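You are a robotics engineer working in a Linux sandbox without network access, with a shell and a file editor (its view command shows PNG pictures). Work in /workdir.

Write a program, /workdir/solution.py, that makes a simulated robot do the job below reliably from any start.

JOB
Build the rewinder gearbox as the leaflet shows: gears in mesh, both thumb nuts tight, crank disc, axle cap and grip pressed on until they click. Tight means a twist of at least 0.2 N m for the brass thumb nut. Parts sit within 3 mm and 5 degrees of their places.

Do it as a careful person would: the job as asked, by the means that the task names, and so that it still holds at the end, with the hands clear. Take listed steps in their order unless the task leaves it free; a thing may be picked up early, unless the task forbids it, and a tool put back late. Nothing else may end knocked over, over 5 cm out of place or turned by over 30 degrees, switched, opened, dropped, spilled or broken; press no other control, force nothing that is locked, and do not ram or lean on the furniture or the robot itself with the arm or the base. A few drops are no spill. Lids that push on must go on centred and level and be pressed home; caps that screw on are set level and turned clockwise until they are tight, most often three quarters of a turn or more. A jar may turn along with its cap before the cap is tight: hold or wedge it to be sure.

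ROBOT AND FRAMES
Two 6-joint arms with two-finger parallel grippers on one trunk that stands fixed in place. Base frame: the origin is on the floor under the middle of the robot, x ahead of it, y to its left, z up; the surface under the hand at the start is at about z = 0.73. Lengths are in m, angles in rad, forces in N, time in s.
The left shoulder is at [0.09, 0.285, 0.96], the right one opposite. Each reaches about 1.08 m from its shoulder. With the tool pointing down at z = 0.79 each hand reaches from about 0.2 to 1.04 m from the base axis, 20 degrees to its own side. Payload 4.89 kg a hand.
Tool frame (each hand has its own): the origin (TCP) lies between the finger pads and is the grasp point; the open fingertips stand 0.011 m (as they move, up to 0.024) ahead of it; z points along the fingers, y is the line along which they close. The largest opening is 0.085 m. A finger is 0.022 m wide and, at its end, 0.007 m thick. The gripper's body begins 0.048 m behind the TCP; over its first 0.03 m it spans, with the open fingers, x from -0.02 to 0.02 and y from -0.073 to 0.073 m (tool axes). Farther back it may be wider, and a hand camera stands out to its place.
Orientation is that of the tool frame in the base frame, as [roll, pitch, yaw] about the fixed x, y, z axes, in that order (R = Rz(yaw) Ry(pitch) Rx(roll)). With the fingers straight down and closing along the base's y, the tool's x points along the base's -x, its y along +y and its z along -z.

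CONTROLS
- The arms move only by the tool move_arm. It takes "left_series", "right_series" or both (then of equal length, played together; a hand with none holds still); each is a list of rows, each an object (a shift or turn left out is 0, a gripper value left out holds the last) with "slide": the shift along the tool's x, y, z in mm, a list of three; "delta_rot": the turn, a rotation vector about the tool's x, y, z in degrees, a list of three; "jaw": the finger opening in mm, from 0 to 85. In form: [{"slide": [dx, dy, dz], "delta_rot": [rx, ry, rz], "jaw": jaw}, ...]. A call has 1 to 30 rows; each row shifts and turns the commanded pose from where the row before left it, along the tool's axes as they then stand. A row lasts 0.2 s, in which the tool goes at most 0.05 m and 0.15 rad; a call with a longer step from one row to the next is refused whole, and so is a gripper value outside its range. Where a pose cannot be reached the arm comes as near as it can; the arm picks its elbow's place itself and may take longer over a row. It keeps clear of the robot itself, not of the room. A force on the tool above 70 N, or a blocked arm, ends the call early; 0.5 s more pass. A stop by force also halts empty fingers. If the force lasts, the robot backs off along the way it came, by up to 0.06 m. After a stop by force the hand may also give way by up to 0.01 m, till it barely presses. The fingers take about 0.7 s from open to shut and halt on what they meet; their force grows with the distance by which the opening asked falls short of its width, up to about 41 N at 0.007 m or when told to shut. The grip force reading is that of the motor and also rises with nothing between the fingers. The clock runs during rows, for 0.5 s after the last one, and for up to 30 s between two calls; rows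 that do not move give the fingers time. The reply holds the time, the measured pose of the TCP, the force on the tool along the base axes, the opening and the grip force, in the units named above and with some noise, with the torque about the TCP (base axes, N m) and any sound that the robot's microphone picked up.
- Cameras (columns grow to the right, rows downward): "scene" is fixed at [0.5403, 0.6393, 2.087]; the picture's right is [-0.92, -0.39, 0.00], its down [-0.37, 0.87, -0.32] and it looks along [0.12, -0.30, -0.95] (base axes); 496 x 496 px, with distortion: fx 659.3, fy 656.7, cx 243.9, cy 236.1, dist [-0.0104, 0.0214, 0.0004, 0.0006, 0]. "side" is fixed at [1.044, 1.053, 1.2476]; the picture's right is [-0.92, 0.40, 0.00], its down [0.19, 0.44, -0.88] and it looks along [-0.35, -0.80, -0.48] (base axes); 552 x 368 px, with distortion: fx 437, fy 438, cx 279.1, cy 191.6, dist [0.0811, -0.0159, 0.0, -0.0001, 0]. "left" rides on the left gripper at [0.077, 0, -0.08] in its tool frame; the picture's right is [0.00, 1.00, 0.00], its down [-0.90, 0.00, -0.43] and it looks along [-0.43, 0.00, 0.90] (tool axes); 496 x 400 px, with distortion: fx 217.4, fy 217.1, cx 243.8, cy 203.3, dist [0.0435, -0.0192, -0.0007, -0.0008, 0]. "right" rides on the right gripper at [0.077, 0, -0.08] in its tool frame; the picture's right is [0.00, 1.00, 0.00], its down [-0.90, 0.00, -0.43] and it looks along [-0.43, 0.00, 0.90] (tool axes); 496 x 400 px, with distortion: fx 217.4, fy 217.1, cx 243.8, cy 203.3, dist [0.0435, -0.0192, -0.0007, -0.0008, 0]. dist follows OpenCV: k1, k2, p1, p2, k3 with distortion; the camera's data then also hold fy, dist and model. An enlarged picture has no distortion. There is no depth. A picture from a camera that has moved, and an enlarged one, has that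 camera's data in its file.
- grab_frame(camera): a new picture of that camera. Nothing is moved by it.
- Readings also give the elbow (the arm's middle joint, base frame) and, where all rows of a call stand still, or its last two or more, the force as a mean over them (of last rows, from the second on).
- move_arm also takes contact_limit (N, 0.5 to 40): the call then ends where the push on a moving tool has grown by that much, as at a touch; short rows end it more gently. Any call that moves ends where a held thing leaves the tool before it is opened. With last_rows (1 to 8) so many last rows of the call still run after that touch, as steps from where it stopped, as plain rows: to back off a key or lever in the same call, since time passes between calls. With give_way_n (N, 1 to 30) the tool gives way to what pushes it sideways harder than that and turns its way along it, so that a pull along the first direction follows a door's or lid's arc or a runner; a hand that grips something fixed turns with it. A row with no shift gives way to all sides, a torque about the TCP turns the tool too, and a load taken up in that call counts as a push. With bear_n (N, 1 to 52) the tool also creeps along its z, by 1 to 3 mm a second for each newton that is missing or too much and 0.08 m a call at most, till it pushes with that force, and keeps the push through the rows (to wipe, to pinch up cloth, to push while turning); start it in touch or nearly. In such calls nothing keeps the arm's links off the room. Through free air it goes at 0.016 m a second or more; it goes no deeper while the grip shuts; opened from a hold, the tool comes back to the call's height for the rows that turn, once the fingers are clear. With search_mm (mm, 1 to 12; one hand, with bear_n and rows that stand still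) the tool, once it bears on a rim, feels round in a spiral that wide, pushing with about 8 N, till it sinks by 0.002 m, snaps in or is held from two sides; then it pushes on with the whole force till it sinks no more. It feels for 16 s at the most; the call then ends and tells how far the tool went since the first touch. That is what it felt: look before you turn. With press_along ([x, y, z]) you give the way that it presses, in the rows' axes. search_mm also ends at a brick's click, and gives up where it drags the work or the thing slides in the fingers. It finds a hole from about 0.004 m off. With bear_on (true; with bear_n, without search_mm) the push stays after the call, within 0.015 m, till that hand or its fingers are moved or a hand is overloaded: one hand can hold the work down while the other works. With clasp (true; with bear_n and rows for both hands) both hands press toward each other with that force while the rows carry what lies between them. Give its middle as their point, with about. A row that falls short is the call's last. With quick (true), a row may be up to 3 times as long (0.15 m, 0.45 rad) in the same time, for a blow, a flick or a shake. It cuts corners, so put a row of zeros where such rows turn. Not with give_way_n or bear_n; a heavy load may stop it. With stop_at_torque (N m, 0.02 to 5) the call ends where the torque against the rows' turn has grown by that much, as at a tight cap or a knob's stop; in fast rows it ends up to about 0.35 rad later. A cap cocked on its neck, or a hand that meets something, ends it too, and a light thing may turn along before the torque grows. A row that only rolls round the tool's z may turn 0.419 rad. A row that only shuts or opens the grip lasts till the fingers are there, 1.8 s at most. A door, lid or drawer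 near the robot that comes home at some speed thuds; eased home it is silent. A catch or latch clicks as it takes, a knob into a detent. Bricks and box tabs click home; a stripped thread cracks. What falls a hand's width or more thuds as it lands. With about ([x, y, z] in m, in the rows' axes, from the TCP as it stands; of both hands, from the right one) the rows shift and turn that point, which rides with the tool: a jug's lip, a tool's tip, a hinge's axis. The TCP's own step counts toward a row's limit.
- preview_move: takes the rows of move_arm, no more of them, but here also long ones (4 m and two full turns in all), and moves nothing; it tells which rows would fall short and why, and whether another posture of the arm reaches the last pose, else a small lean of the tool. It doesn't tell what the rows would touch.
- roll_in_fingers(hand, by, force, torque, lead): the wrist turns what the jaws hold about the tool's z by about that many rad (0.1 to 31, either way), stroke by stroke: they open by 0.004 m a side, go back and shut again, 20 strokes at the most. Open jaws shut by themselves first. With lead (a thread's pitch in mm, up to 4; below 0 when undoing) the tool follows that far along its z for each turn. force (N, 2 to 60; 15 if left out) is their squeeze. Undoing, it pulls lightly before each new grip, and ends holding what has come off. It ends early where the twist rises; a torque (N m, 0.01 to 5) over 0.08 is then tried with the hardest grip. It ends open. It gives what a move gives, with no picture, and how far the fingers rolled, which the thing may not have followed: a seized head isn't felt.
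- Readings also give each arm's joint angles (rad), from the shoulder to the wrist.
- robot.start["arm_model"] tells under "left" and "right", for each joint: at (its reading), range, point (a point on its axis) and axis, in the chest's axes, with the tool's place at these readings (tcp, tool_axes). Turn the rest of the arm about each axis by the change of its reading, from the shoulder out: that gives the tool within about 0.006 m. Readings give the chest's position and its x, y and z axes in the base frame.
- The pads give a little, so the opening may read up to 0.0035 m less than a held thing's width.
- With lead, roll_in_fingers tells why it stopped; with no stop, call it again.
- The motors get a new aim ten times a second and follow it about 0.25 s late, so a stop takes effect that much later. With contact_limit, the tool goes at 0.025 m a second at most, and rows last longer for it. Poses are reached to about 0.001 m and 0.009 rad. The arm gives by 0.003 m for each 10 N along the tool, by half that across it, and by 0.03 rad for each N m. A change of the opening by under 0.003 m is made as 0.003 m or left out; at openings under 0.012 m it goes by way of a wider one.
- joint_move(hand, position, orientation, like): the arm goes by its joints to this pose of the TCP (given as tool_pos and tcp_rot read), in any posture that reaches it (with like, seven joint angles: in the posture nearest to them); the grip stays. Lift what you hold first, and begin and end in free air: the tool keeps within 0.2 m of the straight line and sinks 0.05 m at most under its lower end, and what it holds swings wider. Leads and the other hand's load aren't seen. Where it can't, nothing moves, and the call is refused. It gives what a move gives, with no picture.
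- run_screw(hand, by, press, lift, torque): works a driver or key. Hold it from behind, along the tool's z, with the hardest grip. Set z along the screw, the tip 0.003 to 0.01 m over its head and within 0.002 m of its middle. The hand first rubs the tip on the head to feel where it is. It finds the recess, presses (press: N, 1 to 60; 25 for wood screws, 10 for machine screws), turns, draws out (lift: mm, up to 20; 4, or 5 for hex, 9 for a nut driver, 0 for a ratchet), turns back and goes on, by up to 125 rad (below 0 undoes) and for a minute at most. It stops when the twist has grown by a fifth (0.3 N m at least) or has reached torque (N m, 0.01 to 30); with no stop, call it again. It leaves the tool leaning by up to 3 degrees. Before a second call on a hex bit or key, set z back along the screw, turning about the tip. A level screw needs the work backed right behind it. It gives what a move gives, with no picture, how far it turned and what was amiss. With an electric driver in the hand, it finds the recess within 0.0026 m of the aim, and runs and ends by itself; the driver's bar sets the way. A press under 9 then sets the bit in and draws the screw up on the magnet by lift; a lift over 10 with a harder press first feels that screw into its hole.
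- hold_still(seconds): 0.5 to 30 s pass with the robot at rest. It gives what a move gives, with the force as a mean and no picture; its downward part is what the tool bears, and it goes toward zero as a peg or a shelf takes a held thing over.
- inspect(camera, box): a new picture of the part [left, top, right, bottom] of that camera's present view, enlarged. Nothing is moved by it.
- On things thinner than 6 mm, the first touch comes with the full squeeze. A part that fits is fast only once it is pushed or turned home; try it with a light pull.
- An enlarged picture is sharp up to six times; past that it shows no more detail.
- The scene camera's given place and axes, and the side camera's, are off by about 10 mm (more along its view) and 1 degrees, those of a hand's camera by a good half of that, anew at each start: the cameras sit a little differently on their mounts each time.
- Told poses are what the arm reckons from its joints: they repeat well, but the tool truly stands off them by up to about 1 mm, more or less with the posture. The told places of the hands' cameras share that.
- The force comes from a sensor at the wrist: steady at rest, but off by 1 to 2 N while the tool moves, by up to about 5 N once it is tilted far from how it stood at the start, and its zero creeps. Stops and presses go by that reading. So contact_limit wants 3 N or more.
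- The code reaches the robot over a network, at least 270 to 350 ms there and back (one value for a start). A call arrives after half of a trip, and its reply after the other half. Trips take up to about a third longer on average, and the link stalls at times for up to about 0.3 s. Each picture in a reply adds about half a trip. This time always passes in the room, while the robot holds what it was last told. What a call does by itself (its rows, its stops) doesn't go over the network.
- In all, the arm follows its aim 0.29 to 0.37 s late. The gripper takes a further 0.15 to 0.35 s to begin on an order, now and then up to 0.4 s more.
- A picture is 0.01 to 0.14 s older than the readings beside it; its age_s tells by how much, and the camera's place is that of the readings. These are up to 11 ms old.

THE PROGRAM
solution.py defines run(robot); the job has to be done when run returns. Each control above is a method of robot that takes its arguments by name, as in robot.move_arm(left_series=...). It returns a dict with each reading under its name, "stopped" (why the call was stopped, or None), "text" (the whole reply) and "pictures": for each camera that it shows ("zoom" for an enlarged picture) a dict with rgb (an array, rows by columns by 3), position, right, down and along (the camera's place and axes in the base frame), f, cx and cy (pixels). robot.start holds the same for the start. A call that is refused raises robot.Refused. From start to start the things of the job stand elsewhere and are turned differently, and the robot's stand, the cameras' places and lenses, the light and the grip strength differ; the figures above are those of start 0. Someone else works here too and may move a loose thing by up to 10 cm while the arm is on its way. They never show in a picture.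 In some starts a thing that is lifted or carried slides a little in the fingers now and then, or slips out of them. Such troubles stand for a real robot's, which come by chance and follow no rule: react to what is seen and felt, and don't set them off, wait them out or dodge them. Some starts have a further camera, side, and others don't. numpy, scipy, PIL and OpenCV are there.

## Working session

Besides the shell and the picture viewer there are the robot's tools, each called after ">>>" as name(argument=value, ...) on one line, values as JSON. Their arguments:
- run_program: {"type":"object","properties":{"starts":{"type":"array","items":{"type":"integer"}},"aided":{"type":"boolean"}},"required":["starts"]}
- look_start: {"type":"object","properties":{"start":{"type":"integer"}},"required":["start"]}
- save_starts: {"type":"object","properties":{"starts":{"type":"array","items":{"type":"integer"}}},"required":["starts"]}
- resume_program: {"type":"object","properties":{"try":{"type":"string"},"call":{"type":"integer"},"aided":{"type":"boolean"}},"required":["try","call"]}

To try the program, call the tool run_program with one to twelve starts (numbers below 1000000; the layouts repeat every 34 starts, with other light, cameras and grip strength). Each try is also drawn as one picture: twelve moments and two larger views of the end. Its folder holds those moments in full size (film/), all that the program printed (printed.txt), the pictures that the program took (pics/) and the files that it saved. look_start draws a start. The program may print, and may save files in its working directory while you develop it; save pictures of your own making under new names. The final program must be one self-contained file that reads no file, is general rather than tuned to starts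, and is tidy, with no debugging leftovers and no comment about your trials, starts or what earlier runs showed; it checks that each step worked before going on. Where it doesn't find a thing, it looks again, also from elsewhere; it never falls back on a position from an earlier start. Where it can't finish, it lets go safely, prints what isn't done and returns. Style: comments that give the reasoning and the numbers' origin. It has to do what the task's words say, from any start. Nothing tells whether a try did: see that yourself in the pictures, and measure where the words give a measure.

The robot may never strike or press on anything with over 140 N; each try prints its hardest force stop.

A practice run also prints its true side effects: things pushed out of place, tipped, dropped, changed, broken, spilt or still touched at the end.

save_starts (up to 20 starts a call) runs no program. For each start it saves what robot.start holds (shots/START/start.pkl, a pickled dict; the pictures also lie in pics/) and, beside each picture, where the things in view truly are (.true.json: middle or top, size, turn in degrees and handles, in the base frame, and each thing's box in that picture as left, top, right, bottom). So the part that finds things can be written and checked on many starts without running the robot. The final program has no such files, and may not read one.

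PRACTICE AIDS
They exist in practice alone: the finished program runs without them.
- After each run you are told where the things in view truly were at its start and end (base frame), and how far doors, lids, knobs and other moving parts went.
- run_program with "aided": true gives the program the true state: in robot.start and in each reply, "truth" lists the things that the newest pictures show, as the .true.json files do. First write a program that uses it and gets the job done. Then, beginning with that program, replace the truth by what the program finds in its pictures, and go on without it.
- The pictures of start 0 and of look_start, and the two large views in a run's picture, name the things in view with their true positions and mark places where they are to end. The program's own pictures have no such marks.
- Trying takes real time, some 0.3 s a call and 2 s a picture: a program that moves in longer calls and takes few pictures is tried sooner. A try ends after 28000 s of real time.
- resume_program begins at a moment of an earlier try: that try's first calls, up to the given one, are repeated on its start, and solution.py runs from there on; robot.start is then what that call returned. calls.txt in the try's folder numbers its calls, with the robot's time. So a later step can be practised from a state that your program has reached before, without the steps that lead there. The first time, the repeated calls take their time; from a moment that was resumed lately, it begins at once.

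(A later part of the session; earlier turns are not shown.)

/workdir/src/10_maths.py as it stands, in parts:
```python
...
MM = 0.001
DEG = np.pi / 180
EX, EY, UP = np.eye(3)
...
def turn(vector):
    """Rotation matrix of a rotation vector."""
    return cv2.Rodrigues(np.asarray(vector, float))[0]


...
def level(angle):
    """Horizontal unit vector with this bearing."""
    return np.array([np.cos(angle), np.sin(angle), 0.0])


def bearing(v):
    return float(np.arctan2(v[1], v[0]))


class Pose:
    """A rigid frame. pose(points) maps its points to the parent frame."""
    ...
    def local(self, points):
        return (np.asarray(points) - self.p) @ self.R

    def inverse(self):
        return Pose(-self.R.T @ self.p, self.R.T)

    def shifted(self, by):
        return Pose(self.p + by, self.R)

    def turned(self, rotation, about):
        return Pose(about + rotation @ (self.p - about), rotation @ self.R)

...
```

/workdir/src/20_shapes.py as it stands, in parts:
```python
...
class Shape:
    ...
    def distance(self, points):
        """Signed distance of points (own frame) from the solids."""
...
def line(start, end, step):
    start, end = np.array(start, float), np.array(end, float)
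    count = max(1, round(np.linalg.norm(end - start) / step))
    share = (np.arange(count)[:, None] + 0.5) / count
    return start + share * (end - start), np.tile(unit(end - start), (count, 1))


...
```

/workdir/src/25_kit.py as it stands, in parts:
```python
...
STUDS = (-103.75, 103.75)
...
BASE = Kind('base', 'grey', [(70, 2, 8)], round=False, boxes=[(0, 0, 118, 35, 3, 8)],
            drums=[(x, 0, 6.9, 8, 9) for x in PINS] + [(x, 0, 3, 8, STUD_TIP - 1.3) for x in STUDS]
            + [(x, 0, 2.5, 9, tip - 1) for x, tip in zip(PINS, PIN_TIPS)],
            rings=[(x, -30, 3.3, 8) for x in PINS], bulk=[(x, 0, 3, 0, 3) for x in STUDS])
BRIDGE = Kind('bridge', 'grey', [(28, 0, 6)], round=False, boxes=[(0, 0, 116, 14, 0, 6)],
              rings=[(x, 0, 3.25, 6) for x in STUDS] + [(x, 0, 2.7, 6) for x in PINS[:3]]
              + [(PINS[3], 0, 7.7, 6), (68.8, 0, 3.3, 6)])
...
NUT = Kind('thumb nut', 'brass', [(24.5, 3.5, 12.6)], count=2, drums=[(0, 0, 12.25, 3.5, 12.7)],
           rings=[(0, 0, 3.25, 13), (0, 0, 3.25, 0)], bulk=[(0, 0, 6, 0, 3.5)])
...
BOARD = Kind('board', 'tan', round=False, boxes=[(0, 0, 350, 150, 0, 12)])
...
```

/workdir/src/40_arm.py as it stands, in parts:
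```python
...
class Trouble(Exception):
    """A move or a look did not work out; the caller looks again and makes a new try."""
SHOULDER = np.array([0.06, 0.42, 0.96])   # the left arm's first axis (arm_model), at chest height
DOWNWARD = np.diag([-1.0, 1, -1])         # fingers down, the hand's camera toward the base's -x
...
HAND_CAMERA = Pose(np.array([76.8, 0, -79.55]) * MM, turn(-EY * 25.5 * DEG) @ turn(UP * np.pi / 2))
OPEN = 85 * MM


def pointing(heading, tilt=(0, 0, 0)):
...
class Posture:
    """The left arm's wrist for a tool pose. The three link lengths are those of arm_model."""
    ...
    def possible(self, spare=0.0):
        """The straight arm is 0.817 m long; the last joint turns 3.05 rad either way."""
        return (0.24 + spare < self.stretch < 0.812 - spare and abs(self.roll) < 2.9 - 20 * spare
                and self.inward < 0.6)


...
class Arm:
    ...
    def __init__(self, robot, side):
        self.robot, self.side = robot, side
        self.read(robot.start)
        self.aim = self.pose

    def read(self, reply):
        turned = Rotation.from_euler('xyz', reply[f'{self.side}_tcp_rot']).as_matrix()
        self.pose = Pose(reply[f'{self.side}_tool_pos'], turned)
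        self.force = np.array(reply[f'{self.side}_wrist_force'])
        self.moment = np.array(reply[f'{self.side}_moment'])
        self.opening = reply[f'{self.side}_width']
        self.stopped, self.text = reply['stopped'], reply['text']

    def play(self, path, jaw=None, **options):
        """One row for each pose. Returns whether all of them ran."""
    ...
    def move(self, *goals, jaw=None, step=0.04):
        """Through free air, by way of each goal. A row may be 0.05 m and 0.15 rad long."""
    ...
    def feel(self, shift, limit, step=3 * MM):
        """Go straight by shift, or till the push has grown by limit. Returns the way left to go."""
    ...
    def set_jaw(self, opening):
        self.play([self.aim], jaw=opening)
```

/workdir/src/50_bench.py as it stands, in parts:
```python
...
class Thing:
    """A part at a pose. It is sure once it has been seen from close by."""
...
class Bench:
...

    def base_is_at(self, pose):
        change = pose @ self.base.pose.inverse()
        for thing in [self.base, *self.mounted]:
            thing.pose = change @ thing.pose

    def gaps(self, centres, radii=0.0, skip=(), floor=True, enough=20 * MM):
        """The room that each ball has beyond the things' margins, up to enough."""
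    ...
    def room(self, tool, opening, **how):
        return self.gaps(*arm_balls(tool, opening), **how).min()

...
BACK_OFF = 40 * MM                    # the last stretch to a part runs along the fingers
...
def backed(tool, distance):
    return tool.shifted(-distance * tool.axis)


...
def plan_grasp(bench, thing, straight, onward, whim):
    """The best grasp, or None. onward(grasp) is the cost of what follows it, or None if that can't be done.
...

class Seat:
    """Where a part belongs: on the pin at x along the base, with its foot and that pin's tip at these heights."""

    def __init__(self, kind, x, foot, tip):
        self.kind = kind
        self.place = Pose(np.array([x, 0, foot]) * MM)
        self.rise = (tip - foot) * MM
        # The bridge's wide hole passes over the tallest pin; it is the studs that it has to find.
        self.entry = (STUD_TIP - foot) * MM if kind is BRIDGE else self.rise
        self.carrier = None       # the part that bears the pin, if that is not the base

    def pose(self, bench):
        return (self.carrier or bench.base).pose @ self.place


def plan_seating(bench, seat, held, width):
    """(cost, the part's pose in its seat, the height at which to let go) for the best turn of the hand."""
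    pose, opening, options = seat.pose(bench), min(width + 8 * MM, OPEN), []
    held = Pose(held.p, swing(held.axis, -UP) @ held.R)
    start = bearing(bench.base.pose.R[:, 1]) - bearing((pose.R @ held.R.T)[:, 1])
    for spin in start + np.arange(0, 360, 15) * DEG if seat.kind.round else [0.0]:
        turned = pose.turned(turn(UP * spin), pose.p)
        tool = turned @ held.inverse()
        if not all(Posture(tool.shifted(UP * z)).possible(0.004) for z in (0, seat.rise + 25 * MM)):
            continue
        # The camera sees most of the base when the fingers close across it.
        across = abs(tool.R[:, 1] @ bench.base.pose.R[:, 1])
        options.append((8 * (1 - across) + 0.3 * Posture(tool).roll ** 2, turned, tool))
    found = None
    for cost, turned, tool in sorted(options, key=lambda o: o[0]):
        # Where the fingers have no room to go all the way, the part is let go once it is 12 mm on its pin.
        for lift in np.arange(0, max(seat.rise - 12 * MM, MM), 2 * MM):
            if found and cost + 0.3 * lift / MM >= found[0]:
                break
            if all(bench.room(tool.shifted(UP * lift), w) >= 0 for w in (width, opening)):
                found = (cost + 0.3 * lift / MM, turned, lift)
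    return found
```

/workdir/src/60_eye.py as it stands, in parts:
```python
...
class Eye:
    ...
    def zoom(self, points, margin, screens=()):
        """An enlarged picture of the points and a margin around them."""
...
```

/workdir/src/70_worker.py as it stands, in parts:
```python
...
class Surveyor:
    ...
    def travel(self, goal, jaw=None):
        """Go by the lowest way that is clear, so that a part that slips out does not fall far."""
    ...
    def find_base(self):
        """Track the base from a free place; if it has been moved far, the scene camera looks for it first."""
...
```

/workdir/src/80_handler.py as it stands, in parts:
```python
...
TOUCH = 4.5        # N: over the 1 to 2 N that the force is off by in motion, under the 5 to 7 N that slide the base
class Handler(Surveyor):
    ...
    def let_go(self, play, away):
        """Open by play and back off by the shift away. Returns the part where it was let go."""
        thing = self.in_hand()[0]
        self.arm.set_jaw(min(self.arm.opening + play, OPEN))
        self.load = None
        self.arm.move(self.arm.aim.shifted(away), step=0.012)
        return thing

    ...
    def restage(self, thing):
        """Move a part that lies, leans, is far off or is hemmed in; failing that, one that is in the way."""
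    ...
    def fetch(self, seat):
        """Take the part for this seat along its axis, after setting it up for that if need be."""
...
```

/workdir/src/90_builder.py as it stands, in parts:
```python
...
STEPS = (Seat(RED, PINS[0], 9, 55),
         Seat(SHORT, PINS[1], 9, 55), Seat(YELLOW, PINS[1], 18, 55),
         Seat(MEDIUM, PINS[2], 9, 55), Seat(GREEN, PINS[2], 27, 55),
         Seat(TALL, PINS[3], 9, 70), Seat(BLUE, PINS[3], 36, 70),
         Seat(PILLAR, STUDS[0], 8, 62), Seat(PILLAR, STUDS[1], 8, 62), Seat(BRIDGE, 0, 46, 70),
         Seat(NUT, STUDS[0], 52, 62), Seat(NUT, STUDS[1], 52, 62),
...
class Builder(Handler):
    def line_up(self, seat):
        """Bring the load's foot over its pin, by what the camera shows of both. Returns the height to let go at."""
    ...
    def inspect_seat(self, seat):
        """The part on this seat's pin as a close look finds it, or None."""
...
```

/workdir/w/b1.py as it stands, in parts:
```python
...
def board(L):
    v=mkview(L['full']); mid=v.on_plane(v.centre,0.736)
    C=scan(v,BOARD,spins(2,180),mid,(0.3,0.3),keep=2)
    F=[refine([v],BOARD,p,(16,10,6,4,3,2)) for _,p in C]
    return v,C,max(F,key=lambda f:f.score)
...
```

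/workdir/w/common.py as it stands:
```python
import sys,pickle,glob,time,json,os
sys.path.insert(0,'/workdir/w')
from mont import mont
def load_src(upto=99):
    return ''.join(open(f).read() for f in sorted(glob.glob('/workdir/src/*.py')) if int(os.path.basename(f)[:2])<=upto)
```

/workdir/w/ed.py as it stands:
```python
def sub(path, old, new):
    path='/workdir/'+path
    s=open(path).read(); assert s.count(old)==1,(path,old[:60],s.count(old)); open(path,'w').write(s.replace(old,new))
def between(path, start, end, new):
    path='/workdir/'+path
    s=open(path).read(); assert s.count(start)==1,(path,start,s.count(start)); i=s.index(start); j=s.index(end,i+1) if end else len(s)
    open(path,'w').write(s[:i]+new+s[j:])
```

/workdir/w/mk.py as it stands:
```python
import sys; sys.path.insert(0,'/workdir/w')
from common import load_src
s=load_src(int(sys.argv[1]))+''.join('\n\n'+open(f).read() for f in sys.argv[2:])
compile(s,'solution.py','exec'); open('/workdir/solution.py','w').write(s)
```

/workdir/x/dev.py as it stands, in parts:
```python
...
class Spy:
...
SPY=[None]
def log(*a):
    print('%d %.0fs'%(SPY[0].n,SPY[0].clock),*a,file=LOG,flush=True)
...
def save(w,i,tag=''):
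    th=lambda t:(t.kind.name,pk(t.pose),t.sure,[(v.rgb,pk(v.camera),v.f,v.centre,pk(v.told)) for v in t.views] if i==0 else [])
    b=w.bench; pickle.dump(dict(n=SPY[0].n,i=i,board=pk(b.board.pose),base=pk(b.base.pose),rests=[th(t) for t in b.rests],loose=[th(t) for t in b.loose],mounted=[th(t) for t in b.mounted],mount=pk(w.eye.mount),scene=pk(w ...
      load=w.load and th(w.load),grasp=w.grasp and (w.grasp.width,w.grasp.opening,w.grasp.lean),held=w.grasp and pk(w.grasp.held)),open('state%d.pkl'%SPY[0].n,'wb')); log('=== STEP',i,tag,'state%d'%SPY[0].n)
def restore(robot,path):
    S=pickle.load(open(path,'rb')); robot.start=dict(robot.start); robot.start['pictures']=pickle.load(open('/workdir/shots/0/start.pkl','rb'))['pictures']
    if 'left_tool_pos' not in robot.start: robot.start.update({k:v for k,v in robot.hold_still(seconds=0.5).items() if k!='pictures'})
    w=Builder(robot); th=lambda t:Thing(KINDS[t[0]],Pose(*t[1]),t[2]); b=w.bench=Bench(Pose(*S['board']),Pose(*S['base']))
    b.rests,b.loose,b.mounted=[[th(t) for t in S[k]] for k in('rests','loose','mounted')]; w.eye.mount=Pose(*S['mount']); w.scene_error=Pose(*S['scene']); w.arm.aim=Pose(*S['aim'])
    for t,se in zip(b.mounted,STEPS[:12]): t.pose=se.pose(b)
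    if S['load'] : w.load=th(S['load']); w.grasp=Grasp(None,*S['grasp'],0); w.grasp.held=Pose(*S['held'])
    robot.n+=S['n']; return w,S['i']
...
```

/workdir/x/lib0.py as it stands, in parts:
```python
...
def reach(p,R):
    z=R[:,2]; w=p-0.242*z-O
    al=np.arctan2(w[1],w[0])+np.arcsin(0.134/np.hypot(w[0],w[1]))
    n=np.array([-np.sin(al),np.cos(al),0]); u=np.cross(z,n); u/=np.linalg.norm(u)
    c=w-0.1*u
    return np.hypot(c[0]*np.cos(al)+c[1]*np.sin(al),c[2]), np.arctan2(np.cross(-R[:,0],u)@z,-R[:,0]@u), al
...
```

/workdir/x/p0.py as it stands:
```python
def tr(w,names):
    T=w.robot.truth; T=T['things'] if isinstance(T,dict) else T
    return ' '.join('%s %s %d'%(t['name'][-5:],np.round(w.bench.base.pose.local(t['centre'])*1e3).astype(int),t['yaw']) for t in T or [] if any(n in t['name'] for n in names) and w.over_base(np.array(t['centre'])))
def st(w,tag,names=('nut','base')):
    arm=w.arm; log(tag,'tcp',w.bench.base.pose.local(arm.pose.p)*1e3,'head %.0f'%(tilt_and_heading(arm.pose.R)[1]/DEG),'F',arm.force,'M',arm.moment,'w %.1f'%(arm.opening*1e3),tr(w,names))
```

```bash
cd /workdir && cat > x/p1.py <<'EOF'
def run(robot):
    robot=SPY[0]=Spy(robot); w,i=restore(robot,'/workdir/runs/016_start13/state395.pkl'); arm=w.arm; robot.n=401
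    try:
        for seat in STEPS[10:12]:
            if seat is STEPS[11]:
                w.fetch(seat); lift,h=w.line_up(seat); arm.feel(-UP*(h+0.5*MM),TOUCH,2*MM); st(w,'down')
            for k in range(4):
                d=robot.roll_in_fingers(hand='left',by=31,lead=1.0,torque=0.3); arm.read(d); w.eye.zoom(seat.pose(w.bench)(UP*0.012),0.03); st(w,'roll')
                if d['stopped']: break
            arm.aim=arm.pose; arm.set_jaw(0); st(w,'shut')
            for k in range(5):
                arm.play([arm.aim.turned(turn(-UP*0.01),arm.aim.p)]+[arm.aim.turned(turn(-UP*0.01),arm.aim.p)]*2); st(w,'twist')
                if abs(arm.moment[2])>0.25: break
            w.let_go(12*MM,UP*0.03); t=w.inspect_seat(seat); w.bench.mounted.append(Thing(NUT,seat.pose(w.bench))); st(w,'end'); save(w,11)
        seat=STEPS[12]; N=('disc',); w.fetch(seat); lift,h=w.line_up(seat); st(w,'hover',N); arm.feel(-UP*(h+0.5*MM),TOUCH,2*MM); w.eye.zoom(seat.pose(w.bench)(UP*0.012),0.03); st(w,'down',N); save(w,12,'down')
    except Exception: log(traceback.format_exc())
EOF
python3 w/mk.py 90 x/dev.py x/p0.py x/p1.py
```

```text
(no output)
```

>>> resume_program(try="runs/016_start13", call=401, aided=true)

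```text
start 13: the program ran to its end; ended at 1249 s after 63 calls; force stops 0; side effects: train crank is still touched; picture: runs/018_start13/film.png
truly, at the start (base frame, m): gearbox base middle [0.837, 0.224, 0.777], turned -135.0 degrees; train gear middle [1.053, 0.494, 0.76], turned 160.0 degrees; short gear spacer middle [0.768, 0.376, 0.746], turned -61.0 degrees; train gear middle [0.921, 0.176, 0.755], turned -76.0 degrees; medium gear spacer middle [0.853, 0.47, 0.751], turned -92.0 degrees; train gear middle [0.989, 0.552, 0.75], turned -55.0 degrees; tall gear spacer middle [0.939, 0.445, 0.755], turned 94.0 degrees; train gear middle [0.876, 0.398, 0.755], turned 154.0 degrees; gearbox pillar middle [0.851, 0.098, 0.761], turned 153.0 degrees; gearbox pillar middle [0.727, 0.008, 0.761], turned -135.0 degrees; gearbox bridge middle [0.745, 0.295, 0.754], turned -135.0 degrees; brass thumb nut middle [0.628, 0.313, 0.737], turned -76.0 degrees; brass thumb nut middle [0.642, -0.045, 0.748], turned 89.0 degrees; crank disc middle [0.518, 0.064, 0.756], turned 124.0 degrees; axle cap middle [0.547, 0.129, 0.749], turned -26.0 degrees; crank grip middle [0.633, 0.123, 0.748], turned 83.0 degrees
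truly, at the end (base frame, m): gearbox base middle [0.834, 0.227, 0.777], turned -134.0 degrees; train gear middle [0.87, 0.264, 0.769], turned -79.0 degrees; train gear middle [0.846, 0.239, 0.773], turned -35.0 degrees; train gear middle [0.822, 0.215, 0.777], turned -29.0 degrees; tall gear spacer middle [0.798, 0.19, 0.764], turned 124.0 degrees; train gear middle [0.798, 0.19, 0.791], turned -175.0 degrees; gearbox pillar middle [0.761, 0.153, 0.769], turned -146.0 degrees; gearbox pillar middle [0.906, 0.302, 0.769], turned -76.0 degrees; gearbox bridge middle [0.834, 0.228, 0.791], turned -134.0 degrees; brass thumb nut middle [0.906, 0.302, 0.8], turned -45.0 degrees; brass thumb nut middle [0.761, 0.153, 0.8], turned 148.0 degrees; crank disc middle [0.798, 0.19, 0.81], turned -135.0 degrees; axle cap middle [0.588, 0.096, 0.749], turned -35.0 degrees; crank grip middle [0.634, 0.123, 0.749], turned 0.0 degrees; beige work board middle [0.822, 0.238, 0.74], turned -135.0 degrees; gearbox leaflet middle [1.021, 0.056, 0.863], turned -135.0 degrees
```

```bash
cd /workdir && cat runs/018_start13/log.txt | cut -c1-260
```

```text
402 956s    ~ roll_in_fingers {'hand': 'left', 'by': 31, 'lead': 1.0, 'torque': 0.3} None ['fingers rolled: 16.755', 'strokes: 6']
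403 956s roll tcp [-104.19   -0.03   80.72] head -153 F [ 0.  -0.2 -0.5] M [ 0.03 -0.01  0.  ] w 37.1  base [-1  0 36] -134 b nut [-105   -1   60] -50
404 1005s    ~ roll_in_fingers {'hand': 'left', 'by': 31, 'lead': 1.0, 'torque': 0.3} the twist at the wrist rose to the torque asked for ['fingers rolled: 5.253', 'strokes: 5']
405 1005s roll tcp [-104.19   -0.17   79.12] head -32 F [ 0.2  0.1 -1. ] M [0.   0.   0.02] w 36.4  base [-1  0 36] -134 b nut [-105   -1   59] -44
406 1007s shut tcp [-104.19   -0.17   79.22] head -32 F [ 1.3  0.2 -0.5] M [0.   0.09 0.06] w 24.5  base [-1  0 36] -134 b nut [-105   -1   59] -44
407 1009s twist tcp [-104.19   -0.17   79.22] head -32 F [ 1.2  0.  -0.8] M [ 0.02 -0.07  0.25] w 24.5  base [-1  0 36] -134 b nut [-105   -1   59] -44
408 1011s twist tcp [-104.19   -0.17   79.22] head -33 F [ 0.3 -0.6 -0.9] M [0.07 0.12 0.27] w 24.5  base [-1  0 36] -134 b nut [-105   -1   59] -45
414 1016s   base True 0.74 3 [0.25 0.11 0.59] [-0.07 -0.03  0.05]
415 1016s seat thumb nut True 0.70/0.88 [-0.21 -0.08  0.79] tilt 0.3
415 1016s end tcp [-96.4    3.58 125.23] head -33 F [ 0.3  0.4 -0.7] M [-0.06 -0.02 -0.02] w 36.4  base [-1  0 35] -134 b nut [-105   -1   58] -45
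415 1016s === STEP 11  state415
418 1026s   feel 40.2 left 0.0 dF [ 0.5 -0.2  0.9]
420 1029s pick thumb nut True 0.83 shift [ 0.08 -0.04 -0.05] tilt 0 lean 0 w 24.5/24.8 [ 0.42 -0.   27.61]
424 1033s   base True 0.82 3 [-0.34 -0.14  0.26] [-0.06 -0.01  0.03]
425 1033s   load 0.81 [ 0.4  -0.14 27.46] axis [-1.61 -0.12] at [104.85  -0.16  78.7 ] 
427 1037s   load 0.81 [ 0.41 -0.14 27.47] axis [-1.63 -0.13] at [103.25  -0.47  74.93] 
429 1039s   load 0.81 [ 0.41 -0.14 27.47] axis [-1.66 -0.1 ] at [103.48  -0.06  71.12] 
431 1044s   feel 15.5 left 7.5 dF [ 0.6 -0.2  0.7]
431 1044s down tcp [103.38   0.02  86.47] head 46 F [ 0.2 -0.3  0.7] M [0.03 0.03 0.02] w 24.8  base [ 0  0 35] -134 b nut [-104    0   58] -45 b nut [103  -1  64] 166
432 1112s    ~ roll_in_fingers {'hand': 'left', 'by': 31, 'lead': 1.0, 'torque': 0.3} None ['fingers rolled: 19.373', 'strokes: 7']
433 1112s roll tcp [103.73  -0.34  84.17] head -163 F [ 0.1 -0.3 -0.2] M [ 0.05 -0.01  0.01] w 37.1  base [ 0  0 35] -134 b nut [-104    0   58] -45 b nut [103  -1  61] 137
434 1179s    ~ roll_in_fingers {'hand': 'left', 'by': 31, 'lead': 1.0, 'torque': 0.3} None ['fingers rolled: 15.708', 'strokes: 6']
435 1179s roll tcp [102.76   0.8   83.67] head -164 F [ 0.4 -0.1 -0.1] M [0.01 0.04 0.03] w 37.1  base [ 0  0 35] -134 b nut [-104    0   58] -45 b nut [103  -1  59] -43
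436 1205s    ~ roll_in_fingers {'hand': 'left', 'by': 31, 'lead': 1.0, 'torque': 0.3} the twist at the wrist rose to the torque asked for ['fingers rolled: 2.182', 'strokes: 3']
437 1205s roll tcp [104.24   0.15  83.47] head -94 F [ 0.3 -0.1 -0.2] M [0.02 0.03 0.01] w 37.1  base [ 0  0 35] -134 b nut [-104    0   58] -45 b nut [103  -1  58] 149
438 1208s shut tcp [104.24   0.15  83.57] head -94 F [ 0.6  0.3 -0.2] M [-0.04  0.07  0.  ] w 24.8  base [ 0  0 35] -134 b nut [-104    0   58] -45 b nut [103  -1  58] 149
439 1209s twist tcp [104.24   0.15  83.57] head -94 F [ 0.8 -0.1 -0.4] M [0.   0.07 0.2 ] w 24.8  base [ 0  0 35] -134 b nut [-104    0   58] -45 b nut [103  -1  58] 149
440 1211s twist tcp [104.24   0.15  83.57] head -95 F [ 0.3 -0.3 -0.4] M [0.06 0.01 0.23] w 24.8  base [ 0  0 35] -134 b nut [-104    0   58] -45 b nut [103  -1  58] 149
441 1213s twist tcp [104.24   0.15  83.57] head -95 F [-0.3  0.1 -0.3] M [ 0.01 -0.03  0.26] w 24.8  base [ 0  0 35] -134 b nut [-104    0   58] -45 b nut [103  -1  58] 148
446 1218s   base True 0.72 2 [ 0.03 -0.42  0.22] [-0.04  0.03 -0.3 ]
447 1218s seat thumb nut True 0.76/0.91 [ 0.2  -0.07  0.29] tilt 0.5
447 1218s end tcp [134.47 -20.6  114.85] head -96 F [-0.2  1.1 -1.2] M [-0.17 -0.14 -0.05] w 37.1  base [-1  1 35] -134 b nut [-104    0   58] -45 b nut [103   0  58] 148
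447 1218s === STEP 11  state447
450 1228s   feel 40.2 left 0.0 dF [-0.5 -0.2  0.1]
452 1232s pick crank disc True 0.84 shift [ 0.35 -0.74 -0.42] tilt 0 lean 0 w 48.0/47.9 [ 0.36 -0.   25.5 ]
456 1237s   base True 0.63 3 [-0.74  0.34 -0.99] [ 0.01 -0.05 -0.14]
457 1237s   load 0.81 [ 0.47 -0.14 25.55] axis [-0.09 -0.03] at [53.04 -0.52 87.97] yaw 0.44
459 1241s   load 0.81 [ 0.47 -0.16 25.55] axis [-0.04  0.01] at [51.45  1.   82.47] yaw -0.20
461 1243s   load 0.81 [ 0.47 -0.16 25.55] axis [-0.05  0.04] at [52.01  0.22 79.25] yaw 0.38
462 1245s hover tcp [ 51.54   0.36 100.63] head 41 F [ 0.   0.1 -0.2] M [-0.03 -0.01  0.03] w 47.9  disc [52  1 89] -135
463 1248s   feel 21.5 left 2.0 dF [ 0.  -0.7  1.3]
464 1248s down tcp [51.33  0.57 81.13] head 41 F [ 0.  -0.6  1.1] M [0.08 0.01 0.03] w 47.9  disc [52  1 69] -135
464 1248s === STEP 12 down state464
```

```bash
cd /workdir && cat > x/p1.py <<'EOF'
def run(robot):
    robot=SPY[0]=Spy(robot); w,i=restore(robot,'/workdir/runs/018_start13/state415.pkl'); arm=w.arm; robot.n=437; seat=STEPS[11]; arm.aim=arm.pose
    try:
        arm.set_jaw(0); st(w,'shut')
        for a in [0.01]+[0.02]*8+[-0.01]*3:
            P=arm.aim.turned(turn(-UP*a),arm.aim.p); arm.play([P]*4); w.eye.zoom(seat.pose(w.bench)(UP*0.012),0.03); st(w,'twist %.2f'%a)
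            if abs(arm.moment[2])>0.5 and a>0: break
    except Exception: log(traceback.format_exc())
EOF
python3 w/mk.py 90 x/dev.py x/p0.py x/p1.py
```

```text
(no output)
```

>>> resume_program(try="runs/018_start13", call=437, aided=true)

```text
start 13: the program ran to its end; ended at 1236 s after 25 calls; force stops 0; side effects: train nut2 is still touched; picture: runs/019_start13/film.png
truly, at the start (base frame, m): gearbox base middle [0.837, 0.224, 0.777], turned -135.0 degrees; train gear middle [1.053, 0.494, 0.76], turned 160.0 degrees; short gear spacer middle [0.768, 0.376, 0.746], turned -61.0 degrees; train gear middle [0.921, 0.176, 0.755], turned -76.0 degrees; medium gear spacer middle [0.853, 0.47, 0.751], turned -92.0 degrees; train gear middle [0.989, 0.552, 0.75], turned -55.0 degrees; tall gear spacer middle [0.939, 0.445, 0.755], turned 94.0 degrees; train gear middle [0.876, 0.398, 0.755], turned 154.0 degrees; gearbox pillar middle [0.851, 0.098, 0.761], turned 153.0 degrees; gearbox pillar middle [0.727, 0.008, 0.761], turned -135.0 degrees; gearbox bridge middle [0.745, 0.295, 0.754], turned -135.0 degrees; brass thumb nut middle [0.628, 0.313, 0.737], turned -76.0 degrees; brass thumb nut middle [0.642, -0.045, 0.748], turned 89.0 degrees; crank disc middle [0.518, 0.064, 0.756], turned 124.0 degrees; axle cap middle [0.547, 0.129, 0.749], turned -26.0 degrees; crank grip middle [0.633, 0.123, 0.748], turned 83.0 degrees
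truly, at the end (base frame, m): gearbox base middle [0.834, 0.227, 0.777], turned -134.0 degrees; train gear middle [0.87, 0.264, 0.769], turned -79.0 degrees; train gear middle [0.846, 0.239, 0.773], turned -35.0 degrees; train gear middle [0.822, 0.215, 0.777], turned -29.0 degrees; tall gear spacer middle [0.798, 0.19, 0.764], turned 124.0 degrees; train gear middle [0.797, 0.19, 0.791], turned -175.0 degrees; gearbox pillar middle [0.761, 0.153, 0.769], turned -146.0 degrees; gearbox pillar middle [0.906, 0.301, 0.769], turned -76.0 degrees; gearbox bridge middle [0.834, 0.228, 0.791], turned -134.0 degrees; brass thumb nut middle [0.906, 0.301, 0.8], turned -45.0 degrees; brass thumb nut middle [0.761, 0.153, 0.8], turned 147.0 degrees; crank disc middle [0.518, 0.064, 0.756], turned 124.0 degrees; axle cap middle [0.588, 0.096, 0.749], turned -35.0 degrees; crank grip middle [0.634, 0.123, 0.749], turned 0.0 degrees; beige work board middle [0.822, 0.238, 0.74], turned -135.0 degrees; gearbox leaflet middle [1.021, 0.056, 0.863], turned -135.0 degrees
```

```bash
cd /workdir && cat runs/019_start13/log.txt | cut -c1-260; cat > x/p1.py <<'EOF'
def run(robot):
    robot=SPY[0]=Spy(robot); w,i=restore(robot,'/workdir/runs/018_start13/state464.pkl'); arm=w.arm; N=('disc','cap','grip','base')
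    try:
        for seat in STEPS[12:]:
            if not w.load:
                w.fetch(seat); lift,h=w.line_up(seat); st(w,'hover',N); arm.feel(-UP*(h+0.5*MM),TOUCH,2*MM); w.eye.zoom(seat.pose(w.bench)(UP*0.012),0.03); st(w,'down',N); save(w,13,'down')
            for f in (8,15,22,30,38,45):
                arm.play([arm.aim]*8,bear_n=f); text=arm.text; w.eye.zoom(seat.pose(w.bench)(UP*0.012),0.03); st(w,'press %d'%f,N)
                if 'click' in text: break
            w.let_go(12*MM,UP*0.04); t=w.inspect_seat(seat); w.bench.mounted.append(Thing(seat.kind,seat.pose(w.bench))); st(w,'end',N); save(w,13)
    except Exception: log(traceback.format_exc())
EOF
python3 w/mk.py 90 x/dev.py x/p0.py x/p1.py
```

```text
438 1208s shut tcp [104.04   0.19  84.03] head -94 F [ 0.3 -0.2 -0.1] M [0.03 0.02 0.  ] w 24.8  base [-1  0 35] -134 b nut [-105   -1   58] -45 b nut [103  -1  58] 149
440 1210s twist 0.01 tcp [104.04   0.19  84.03] head -94 F [ 0.2 -0.1 -0.2] M [0.06 0.01 0.18] w 24.8  base [-1  0 35] -134 b nut [-105   -1   58] -45 b nut [103  -1  58] 149
442 1212s twist 0.02 tcp [104.04   0.19  84.03] head -95 F [-0.2 -0.1  0. ] M [0.01 0.   0.26] w 24.8  base [-1  0 35] -134 b nut [-105   -1   58] -45 b nut [103  -1  58] 148
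444 1214s twist 0.02 tcp [103.97   0.12  84.03] head -96 F [ 0.2  0.4 -0.3] M [-0.04  0.03  0.23] w 24.8  base [-1  0 35] -134 b nut [-105   -1   58] -45 b nut [103  -1  58] 148
446 1217s twist 0.02 tcp [104.04   0.05  84.03] head -98 F [-0.1 -0.3 -0.5] M [ 0.06 -0.04  0.24] w 24.8  base [-1  0 35] -134 b nut [-105   -1   58] -45 b nut [103  -1  58] 148
448 1219s twist 0.02 tcp [104.04   0.05  84.03] head -99 F [-0.5  0.3 -0.2] M [-0.03 -0.1   0.25] w 24.8  base [-1  0 35] -134 b nut [-105   -1   58] -45 b nut [103  -1  58] 147
450 1222s twist 0.02 tcp [103.96  -0.02  84.03] head -100 F [-0.9  0.3 -0.3] M [ 0.   -0.12  0.26] w 24.8  base [-1  0 35] -134 b nut [-104    0   58] -45 b nut [103  -1  58] 147
452 1224s twist 0.02 tcp [103.96  -0.02  84.03] head -101 F [-0.7 -0.3  0.1] M [ 0.05 -0.11  0.25] w 24.8  base [-1  0 35] -134 b nut [-104    0   58] -45 b nut [103  -1  58] 146
454 1226s twist 0.02 tcp [103.89  -0.09  84.03] head -102 F [-0.9  0.4 -0.4] M [-0.03 -0.14  0.21] w 24.8  base [-1  0 35] -134 b nut [-104    0   58] -45 b nut [103  -1  58] 146
456 1229s twist 0.02 tcp [103.96  -0.16  84.03] head -103 F [-1.2  0.1 -0.2] M [ 0.03 -0.21  0.21] w 24.8  base [-1  0 35] -134 b nut [-104    0   58] -45 b nut [103  -1  58] 146
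458 1231s twist -0.01 tcp [103.96  -0.16  84.03] head -104 F [-1.4  0.6  0.9] M [-0.05 -0.06 -0.01] w 24.8  base [-1  0 35] -134 b nut [-104    0   58] -45 b nut [103  -1  58] 146
460 1233s twist -0.01 tcp [103.96  -0.16  84.03] head -103 F [-0.7  0.5  0.2] M [-0.1  -0.01 -0.15] w 24.8  base [-1  0 35] -134 b nut [-104    0   58] -45 b nut [103  -1  58] 146
462 1236s twist -0.01 tcp [103.96  -0.16  84.03] head -102 F [ 0.   0.2 -0.3] M [-0.03 -0.18 -0.12] w 24.8  base [-1  0 35] -134 b nut [-104    0   58] -45 b nut [103  -1  58] 147
```

>>> resume_program(try="runs/018_start13", call=464, aided=true)

```text
start 13: the program ran to its end; ended at 1461 s after 128 calls; force stops 0; side effects: none; picture: runs/020_start13/film.png
truly, at the start (base frame, m): gearbox base middle [0.837, 0.224, 0.777], turned -135.0 degrees; train gear middle [1.053, 0.494, 0.76], turned 160.0 degrees; short gear spacer middle [0.768, 0.376, 0.746], turned -61.0 degrees; train gear middle [0.921, 0.176, 0.755], turned -76.0 degrees; medium gear spacer middle [0.853, 0.47, 0.751], turned -92.0 degrees; train gear middle [0.989, 0.552, 0.75], turned -55.0 degrees; tall gear spacer middle [0.939, 0.445, 0.755], turned 94.0 degrees; train gear middle [0.876, 0.398, 0.755], turned 154.0 degrees; gearbox pillar middle [0.851, 0.098, 0.761], turned 153.0 degrees; gearbox pillar middle [0.727, 0.008, 0.761], turned -135.0 degrees; gearbox bridge middle [0.745, 0.295, 0.754], turned -135.0 degrees; brass thumb nut middle [0.628, 0.313, 0.737], turned -76.0 degrees; brass thumb nut middle [0.642, -0.045, 0.748], turned 89.0 degrees; crank disc middle [0.518, 0.064, 0.756], turned 124.0 degrees; axle cap middle [0.547, 0.129, 0.749], turned -26.0 degrees; crank grip middle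 [0.633, 0.123, 0.748], turned 83.0 degrees
truly, at the end (base frame, m): gearbox base middle [0.836, 0.227, 0.777], turned -134.0 degrees; train gear middle [0.872, 0.265, 0.769], turned -116.0 degrees; train gear middle [0.848, 0.239, 0.773], turned -18.0 degrees; train gear middle [0.823, 0.215, 0.777], turned -36.0 degrees; tall gear spacer middle [0.8, 0.19, 0.764], turned 126.0 degrees; train gear middle [0.8, 0.19, 0.791], turned -173.0 degrees; gearbox pillar middle [0.763, 0.152, 0.769], turned -146.0 degrees; gearbox pillar middle [0.908, 0.302, 0.769], turned -75.0 degrees; gearbox bridge middle [0.836, 0.228, 0.791], turned -134.0 degrees; brass thumb nut middle [0.908, 0.302, 0.8], turned -45.0 degrees; brass thumb nut middle [0.763, 0.152, 0.8], turned 149.0 degrees; crank disc middle [0.8, 0.19, 0.809], turned -130.0 degrees; axle cap middle [0.8, 0.19, 0.812], turned 27.0 degrees; crank grip middle [0.788, 0.177, 0.818], turned 118.0 degrees; beige work board middle [0.823, 0.238, 0.74], turned -135.0 degrees; gearbox leaflet middle [1.021, 0.056, 0.863], turned -135.0 degrees
```

```bash
cd /workdir && cat runs/020_start13/log.txt | cut -c1-260
```

```text
466 1251s press 8 tcp [51.54  0.78 81.13] head 41 F [-1.  -0.5  8.1] M [0.1  0.13 0.03] w 47.9  base [ 0  0 36] -134  disc [52  1 69] -135
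468 1254s press 15 tcp [51.19  0.99 80.93] head 41 F [-3.4 -0.2 15.8] M [0.11 0.22 0.03] w 47.9  base [ 0  0 36] -134  disc [52  1 69] -135
469 1258s    ~ move_arm {'bear_n': 22} None ['heard: snap']
470 1258s press 22 tcp [51.33  0.85 79.63] head 41 F [-2.9 -1.2 18.8] M [0.1  0.16 0.03] w 47.6  base [ 0  0 36] -134  disc [52  1 68] -135
472 1261s press 30 tcp [50.84  1.07 78.03] head 41 F [-5.8  1.5 30.4] M [0.15 0.26 0.01] w 47.6  base [ 0  0 36] -134  disc [52  1 68] -134
474 1264s press 38 tcp [50.7   1.07 78.03] head 41 F [-6.9 -0.3 37.7] M [0.14 0.3  0.02] w 47.6  base [ 0  0 36] -134  disc [52  1 68] -134
476 1267s press 45 tcp [50.13  1.21 65.83] head 41 F [-8.   3.9 43.9] M [0.03 0.25 0.  ] w 47.3  base [ 0  0 36] -134  disc [52  1 68] -129
482 1274s   base True 0.61 3 [0.01 0.01 0.73] [-0.02  0.03  0.02]
483 1274s seat crank disc True 0.80/0.98 [ 0.19  0.28 -0.46] tilt 0.3
483 1274s end tcp [ 49.38 -32.96 126.4 ] head 41 F [ 0.3  0.6 -0.7] M [-0.09 -0.03 -0.04] w 59.5  base [ 0  0 35] -134  disc [52  1 67] -130
483 1274s === STEP 13  state483
501 1282s AFAR
506 1303s examine axle cap sure 0.78/0.87 [587.4   95.43 749.79] tilt 0 low 13.3
509 1317s   feel 40.0 left 0.0 dF [ 0.2  0.4 -0.1]
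511 1321s pick axle cap True 0.78 shift [ 0.29 -0.15  0.03] tilt 0 lean 0 w 13.0/12.9 [-0.26 -0.   28.31]
515 1325s   base True 0.77 3 [-0.34  0.46 -0.34] [-0.03  0.07  0.33]
516 1325s   load 0.66 [-0.47 -0.17 28.1 ] axis [-0.68 -0.04] at [52.08 -1.42 87.79] 
518 1329s   load 0.71 [-0.49 -0.15 28.11] axis [-0.44 -0.02] at [51.43 -0.08 83.09] 
520 1331s   load 0.68 [-0.5  -0.15 28.08] axis [-0.7  -0.03] at [51.57 -0.11 78.92] 
521 1333s hover tcp [ 52.02  -0.01 102.74] head 45 F [-0.5  0.2  0. ] M [-0.03 -0.08  0.02] w 12.9  base [ 1  0 35] -134  disc [52  0 67] -130 e cap [52  0 80] 26
522 1335s   feel 12.5 left 4.0 dF [1.1 0.2 0.4]
523 1335s down tcp [52.16  0.27 94.44] head 45 F [0.6 0.4 0.4] M [-0.05  0.03  0.02] w 12.9  base [ 1  0 35] -134  disc [52  0 67] -130 e cap [52  0 71] 26
523 1335s === STEP 13 down state523
525 1339s press 8 tcp [52.31  0.41 94.14] head 45 F [-2.1  0.9  9.5] M [-0.03  0.09  0.03] w 12.9  base [ 1  0 35] -134  disc [52  0 67] -130 e cap [51  1 71] 26
527 1342s press 15 tcp [52.31  0.55 94.04] head 45 F [-3.6  1.5 15.2] M [-0.02  0.14  0.02] w 12.9  base [ 1  0 35] -134  disc [51  1 67] -130 e cap [51  1 71] 26
529 1345s press 22 tcp [52.17  0.83 93.64] head 45 F [-5.8  1.8 23.1] M [0.02 0.2  0.03] w 12.9  base [ 0  1 35] -134  disc [51  1 67] -130 e cap [51  1 71] 26
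530 1348s    ~ move_arm {'bear_n': 30} None ['heard: snap']
531 1348s press 30 tcp [51.95  0.48 92.04] head 45 F [-7.2  1.8 28.3] M [0.09 0.19 0.03] w 12.9  base [ 0  1 35] -134  disc [51  1 67] -130 e cap [51  1 70] 25
533 1351s press 38 tcp [51.53  0.63 86.74] head 45 F [-6.1  3.6 38.1] M [-0.04  0.28  0.03] w 12.9  base [ 0  1 35] -134  disc [51  1 67] -130 e cap [51  1 70] 25
535 1354s press 45 tcp [51.11  0.78 86.64] head 45 F [-7.5  3.5 43.6] M [0.   0.34 0.  ] w 12.9  base [ 0  1 35] -134  disc [51  1 67] -130 e cap [51  1 70] 27
541 1362s   base True 0.76 3 [0.05 0.35 0.67] [-0.05  0.01  0.1 ]
542 1362s seat axle cap True 0.81/0.99 [ 0.11 -0.02  1.44] tilt 0.2
542 1362s end tcp [-23.74 -93.46 132.37] head 45 F [ 0.1  0.7 -0.8] M [-0.1  -0.04 -0.04] w 24.8  base [ 0  0 35] -134  disc [51  0 67] -130 e cap [51  0 70] 27
542 1362s === STEP 13  state542
546 1378s   feel 39.5 left 0.0 dF [ 0.6 -0.4  0. ]
548 1381s pick grip True 0.71 shift [ 0.26 -0.91 -0.07] tilt 53 lean 36 w 13.0/12.9 [ 5.71 -0.   39.49]
550 1391s   feel 26.5 left 2.9 dF [0.2 0.  0.4]
552 1394s set down [848.47 398.08 755.38] tilt 1
556 1400s examine grip sure 0.73/0.64 [849.07 398.59 756.58] tilt 0 low 13.1
559 1413s   feel 39.8 left 0.0 dF [ 0.3 -0.2  0. ]
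561 1417s pick grip True 0.76 shift [0.5  0.4  0.04] tilt 0 lean 0 w 13.0/12.9 [ 0.74 -0.   32.92]
565 1421s   base True 0.80 3 [-0.19  0.19 -0.37] [ 0.    0.04 -0.03]
566 1421s   load 0.70 [ 0.7  -0.13 32.71] axis [-0.87  0.  ] at [68.7  -0.15 99.79] 
568 1424s   load 0.68 [ 0.7  -0.14 32.72] axis [-0.84  0.  ] at [69.13  0.55 94.98] 
570 1426s   load 0.69 [ 0.7  -0.14 32.71] axis [-0.83 -0.  ] at [70.1   0.26 91.09] 
571 1428s hover tcp [ 68.58   0.14 119.84] head 46 F [ 0.1 -0.1 -0.2] M [ 0.01 -0.01  0.03] w 12.9  base [ 0  0 35] -134  disc [52  0 67] -130 e cap [52  0 70] 27  grip [69  0 99] 119
572 1432s   feel 24.5 left 0.0 dF [ 0.2 -0.6  4.2]
573 1432s down tcp [68.72  0.28 97.44] head 46 F [ 0.3 -0.7  4. ] M [0.02 0.12 0.03] w 12.9  base [ 0  0 35] -134  disc [52  0 67] -132 e cap [52  0 70] 27  grip [69  0 77] 119
573 1432s === STEP 13 down state573
575 1435s press 8 tcp [69.    0.28 97.14] head 46 F [-0.4 -1.8  8.2] M [0.03 0.14 0.03] w 12.9  base [ 0  0 35] -134  disc [52  0 67] -132 e cap [52  0 70] 27  grip [69  0 77] 119
577 1438s press 15 tcp [69.08  0.77 96.74] head 46 F [-1.5 -1.8 13.8] M [-0.02  0.09  0.03] w 12.9  base [ 0  0 35] -134  disc [52  1 67] -132 e cap [52  0 70] 27  grip [70  1 77] 119
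579 1442s press 22 tcp [69.37  1.48 96.34] head 46 F [-3.5 -3.4 22.4] M [-0.07  0.15  0.02] w 12.9  base [ 0  0 35] -134  disc [52  1 67] -130 e cap [52  0 70] 27  grip [70  1 76] 118
580 1445s    ~ move_arm {'bear_n': 30} None ['heard: snap']
581 1445s press 30 tcp [69.17  1.97 94.74] head 46 F [-5.8 -2.9 29. ] M [-0.07  0.21  0.04] w 12.9  base [ 0  0 35] -134  disc [52  1 67] -129 e cap [52  0 70] 27  grip [70  3 75] 119
583 1448s press 38 tcp [68.11  2.2  86.34] head 46 F [-6.7  0.8 38.1] M [-0.01  0.23  0.05] w 12.9  base [ 0  0 35] -134  disc [52  1 67] -129 e cap [52  0 70] 27  grip [70  3 75] 119
585 1451s press 45 tcp [68.04  2.42 86.24] head 46 F [-9.2  1.7 45.7] M [-0.02  0.27  0.05] w 12.9  base [-1  1 35] -134  disc [52  1 67] -129 e cap [52  0 70] 27  grip [70  3 75] 119
591 1459s   base True 0.79 3 [ 0.04 -0.22  0.41] [-0.04  0.    0.07]
592 1459s seat grip True 0.71/0.69 [0.48 0.39 0.95] tilt 0.5
592 1459s end tcp [ 65.88 -34.06 134.93] head 46 F [ 0.2  0.4 -1.2] M [-0.08 -0.1  -0.02] w 24.5  base [-1  1 35] -134  disc [51  1 67] -130 e cap [51  1 70] 27  grip [69  1 76] 118
592 1459s === STEP 13  state592
```

```bash
cd /workdir && PYTHONPATH=w python3 - <<'EOF'
from ed import *
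between('src/50_bench.py', "class Seat:", "def plan_seating", '''class Seat:
    """Where a part belongs: at x along its bearer, on a pin. All heights are in mm over the bearer's foot.

    foot: of the part when it is home. tip: of the highest pin that it passes over.
    mouth: where the close fit begins. stop: where it stays till it is screwed or pressed home.
    """

    def __init__(self, kind, x, foot, tip, mouth=None, stop=None, bearer=BASE):
        self.kind, self.bearer = kind, bearer
        self.place = Pose(np.array([x, 0, foot]) * MM)
        self.rise, self.entry, self.rest = ((z - foot) * MM for z in (tip, mouth or tip, stop or foot))

    def pose(self, bench):
        return bench.built(self.bearer).pose @ self.place


''')
sub('src/50_bench.py', """    def base_is_at(self""", """    def built(self, kind):
        return next(t for t in [self.base, *self.mounted] if t.kind is kind)

    def base_is_at(self""")
open('src/50_bench.py','a').write('''

def in_reach(base, spare):
    """Whether the hand can stand upright over both studs, as high as it does with a pillar."""
    tools = [Pose(base((x * MM, 0, 0.15)), DOWNWARD) for x in STUDS]
    return all(Posture(tool).stretch < STRETCH - spare for tool in tools)


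def plan_shift(bench, grasp, skip, farthest):
    """(cost, new pose) of the smallest shift and turn of the base that bring it in reach and meet nothing."""
    base, options = bench.base.pose, []
    toward = bearing(SHOULDER - base.p)
    for length, way, spin in itertools.product(np.arange(5 * MM, farthest + MM, 5 * MM), np.arange(-75, 76, 15),
                                               np.arange(-24, 25, 4)):
        shift = length * level(toward + way * DEG)
        if in_reach(base.turned(turn(UP * spin * DEG), base.p).shifted(shift), 9 * MM):
            options.append((length / MM + 1.2 * abs(spin), shift, spin * DEG))
    skip = [bench.base, *bench.mounted, *skip]
    for cost, shift, spin in sorted(options, key=lambda o: o[0]):
        poses = [base.turned(turn(UP * spin * s), base.p).shifted(shift * s) for s in (1, 0.7, 0.35)]
        tools = [pose @ base.inverse() @ grasp.tool for pose in poses]
        if ((np.abs(bench.board.pose.local(poses[0](BASE.corners))[:, :2]) < BOARD.boxes[0, 2:4]).all()
                and all(bench.gaps(pose(BASE.skin), skip=skip, floor=False).min() > 5 * MM for pose in poses)
                and all(Posture(tool).possible(0.004) and bench.room(tool, OPEN, skip=skip, floor=False) > 3 * MM
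                        for tool in tools)):
            return cost, poses[0]
    return None
''')
sub('src/40_arm.py', """        \"\"\"The straight arm is 0.817 m long; the last joint turns 3.05 rad either way.\"\"\"
        return (0.24 + spare < self.stretch < 0.812 - spare""", """        \"\"\"The last joint turns 3.05 rad either way.\"\"\"
        return (0.24 + spare < self.stretch < STRETCH - spare""")
sub('src/40_arm.py', "OPEN = 85 * MM\n", "OPEN = 85 * MM\nSTRETCH = 0.812                           # a little under the 0.817 m of the straight arm\n")
sub('src/40_arm.py', "        self.robot, self.side = robot, side\n", "        self.robot, self.side = robot, side\n        self.heard = ''\n")
sub('src/40_arm.py', "        self.stopped, self.text = reply['stopped'], reply['text']\n", """        self.stopped = reply['stopped']
        self.heard += ''.join(line for line in reply['text'].splitlines() if line.startswith('heard'))
""")
open('src/80_handler.py','a').write('''
    def bring_base_near(self):
        """Shift the base a little if a stud is out of reach. It is taken across its middle, astride the pins."""
        bench, arm = self.bench, self.arm
        self.find_base()
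        # It is to stay within 5 cm and 30 degrees of its place; it goes farther only if nothing else will do.
        movable = [t for t in bench.loose if t.kind is not BRIDGE]
        for farthest, skip in itertools.product((45 * MM, 0.12), ([], movable)):
            plans = {}

            def onward(grasp):
                plans[grasp] = plan_shift(bench, grasp, skip, farthest)
                return plans[grasp] and plans[grasp][0]

            grasp = plan_grasp(bench, bench.base, True, onward, self.whim, skip)
            if grasp:
                break
        else:
            raise Trouble('the base is out of reach')
        start, goal = bench.base.pose, plans[grasp][1]
        if skip:
            # What lies in the way is cleared first, to a place outside the base's path.
            bench.kept_free = [Thing(BASE, start, sure=False), Thing(BASE, goal, sure=False)]
            return self.restage(min(skip, key=lambda t: min(
                BASE.distance(pose.local(t.pose(t.kind.skin))).min() for pose in (start, goal))))
        self.travel(backed(grasp.tool, BACK_OFF), OPEN)
        if arm.feel(grasp.tool.p - arm.aim.p, TOUCH, 4 * MM) > MM:
            raise Trouble('something is in the way beside the base')
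        arm.set_jaw(0)
        if abs(arm.opening - grasp.width) < 4.5 * MM:
            end, lift = goal @ start.inverse() @ arm.aim, UP * 7 * MM
            arm.move(arm.aim.shifted(lift), end.shifted(lift), end, step=0.005)
            bench.base_is_at(goal)
        arm.set_jaw(OPEN)
        arm.move(arm.aim.shifted(UP * 2 * BACK_OFF), step=0.012)
        bench.kept_free = []
        self.find_base()
''')
EOF
grep -n "skip" src/50_bench.py | head -40
```

```text
58:    def gaps(self, centres, radii=0.0, skip=(), floor=True, enough=20 * MM):
65:            if thing in skip or (thing is self.board and not floor):
77:    def free_spots(self, skip=()):
83:        room = self.gaps(spots + UP * 8 * MM, skip=skip, floor=False, enough=70 * MM)
215:    if bench.room(grasp.tool, grasp.width, skip=[thing]) < -0.2 * MM:
219:    return min(bench.room(tool, grasp.opening, skip=[thing], floor=False) for tool in stations[:3])
241:def can_stand_up(bench, kind, pose, skip):
245:        if Posture(tool).possible(0.02) and bench.room(tool, 40 * MM, skip=skip, floor=False) > 8 * MM:
250:def plan_set_down(bench, kind, held, width, lean, skip=()):
253:    for spot in bench.free_spots(skip)[:80:2]:
260:            if (all(Posture(s).possible(0.01) for s in stations) and bench.room(tool, opening, skip=skip) > -MM
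261:                    and all(bench.room(s, opening, skip=skip, floor=False) > 8 * MM for s in stations)
262:                    and (abs(R[2] @ held.axis) > 0.7 or can_stand_up(bench, kind, tool @ held, skip))):
313:def plan_shift(bench, grasp, skip, farthest):
322:    skip = [bench.base, *bench.mounted, *skip]
327:                and all(bench.gaps(pose(BASE.skin), skip=skip, floor=False).min() > 5 * MM for pose in poses)
328:                and all(Posture(tool).possible(0.004) and bench.room(tool, OPEN, skip=skip, floor=False) > 3 * MM
```

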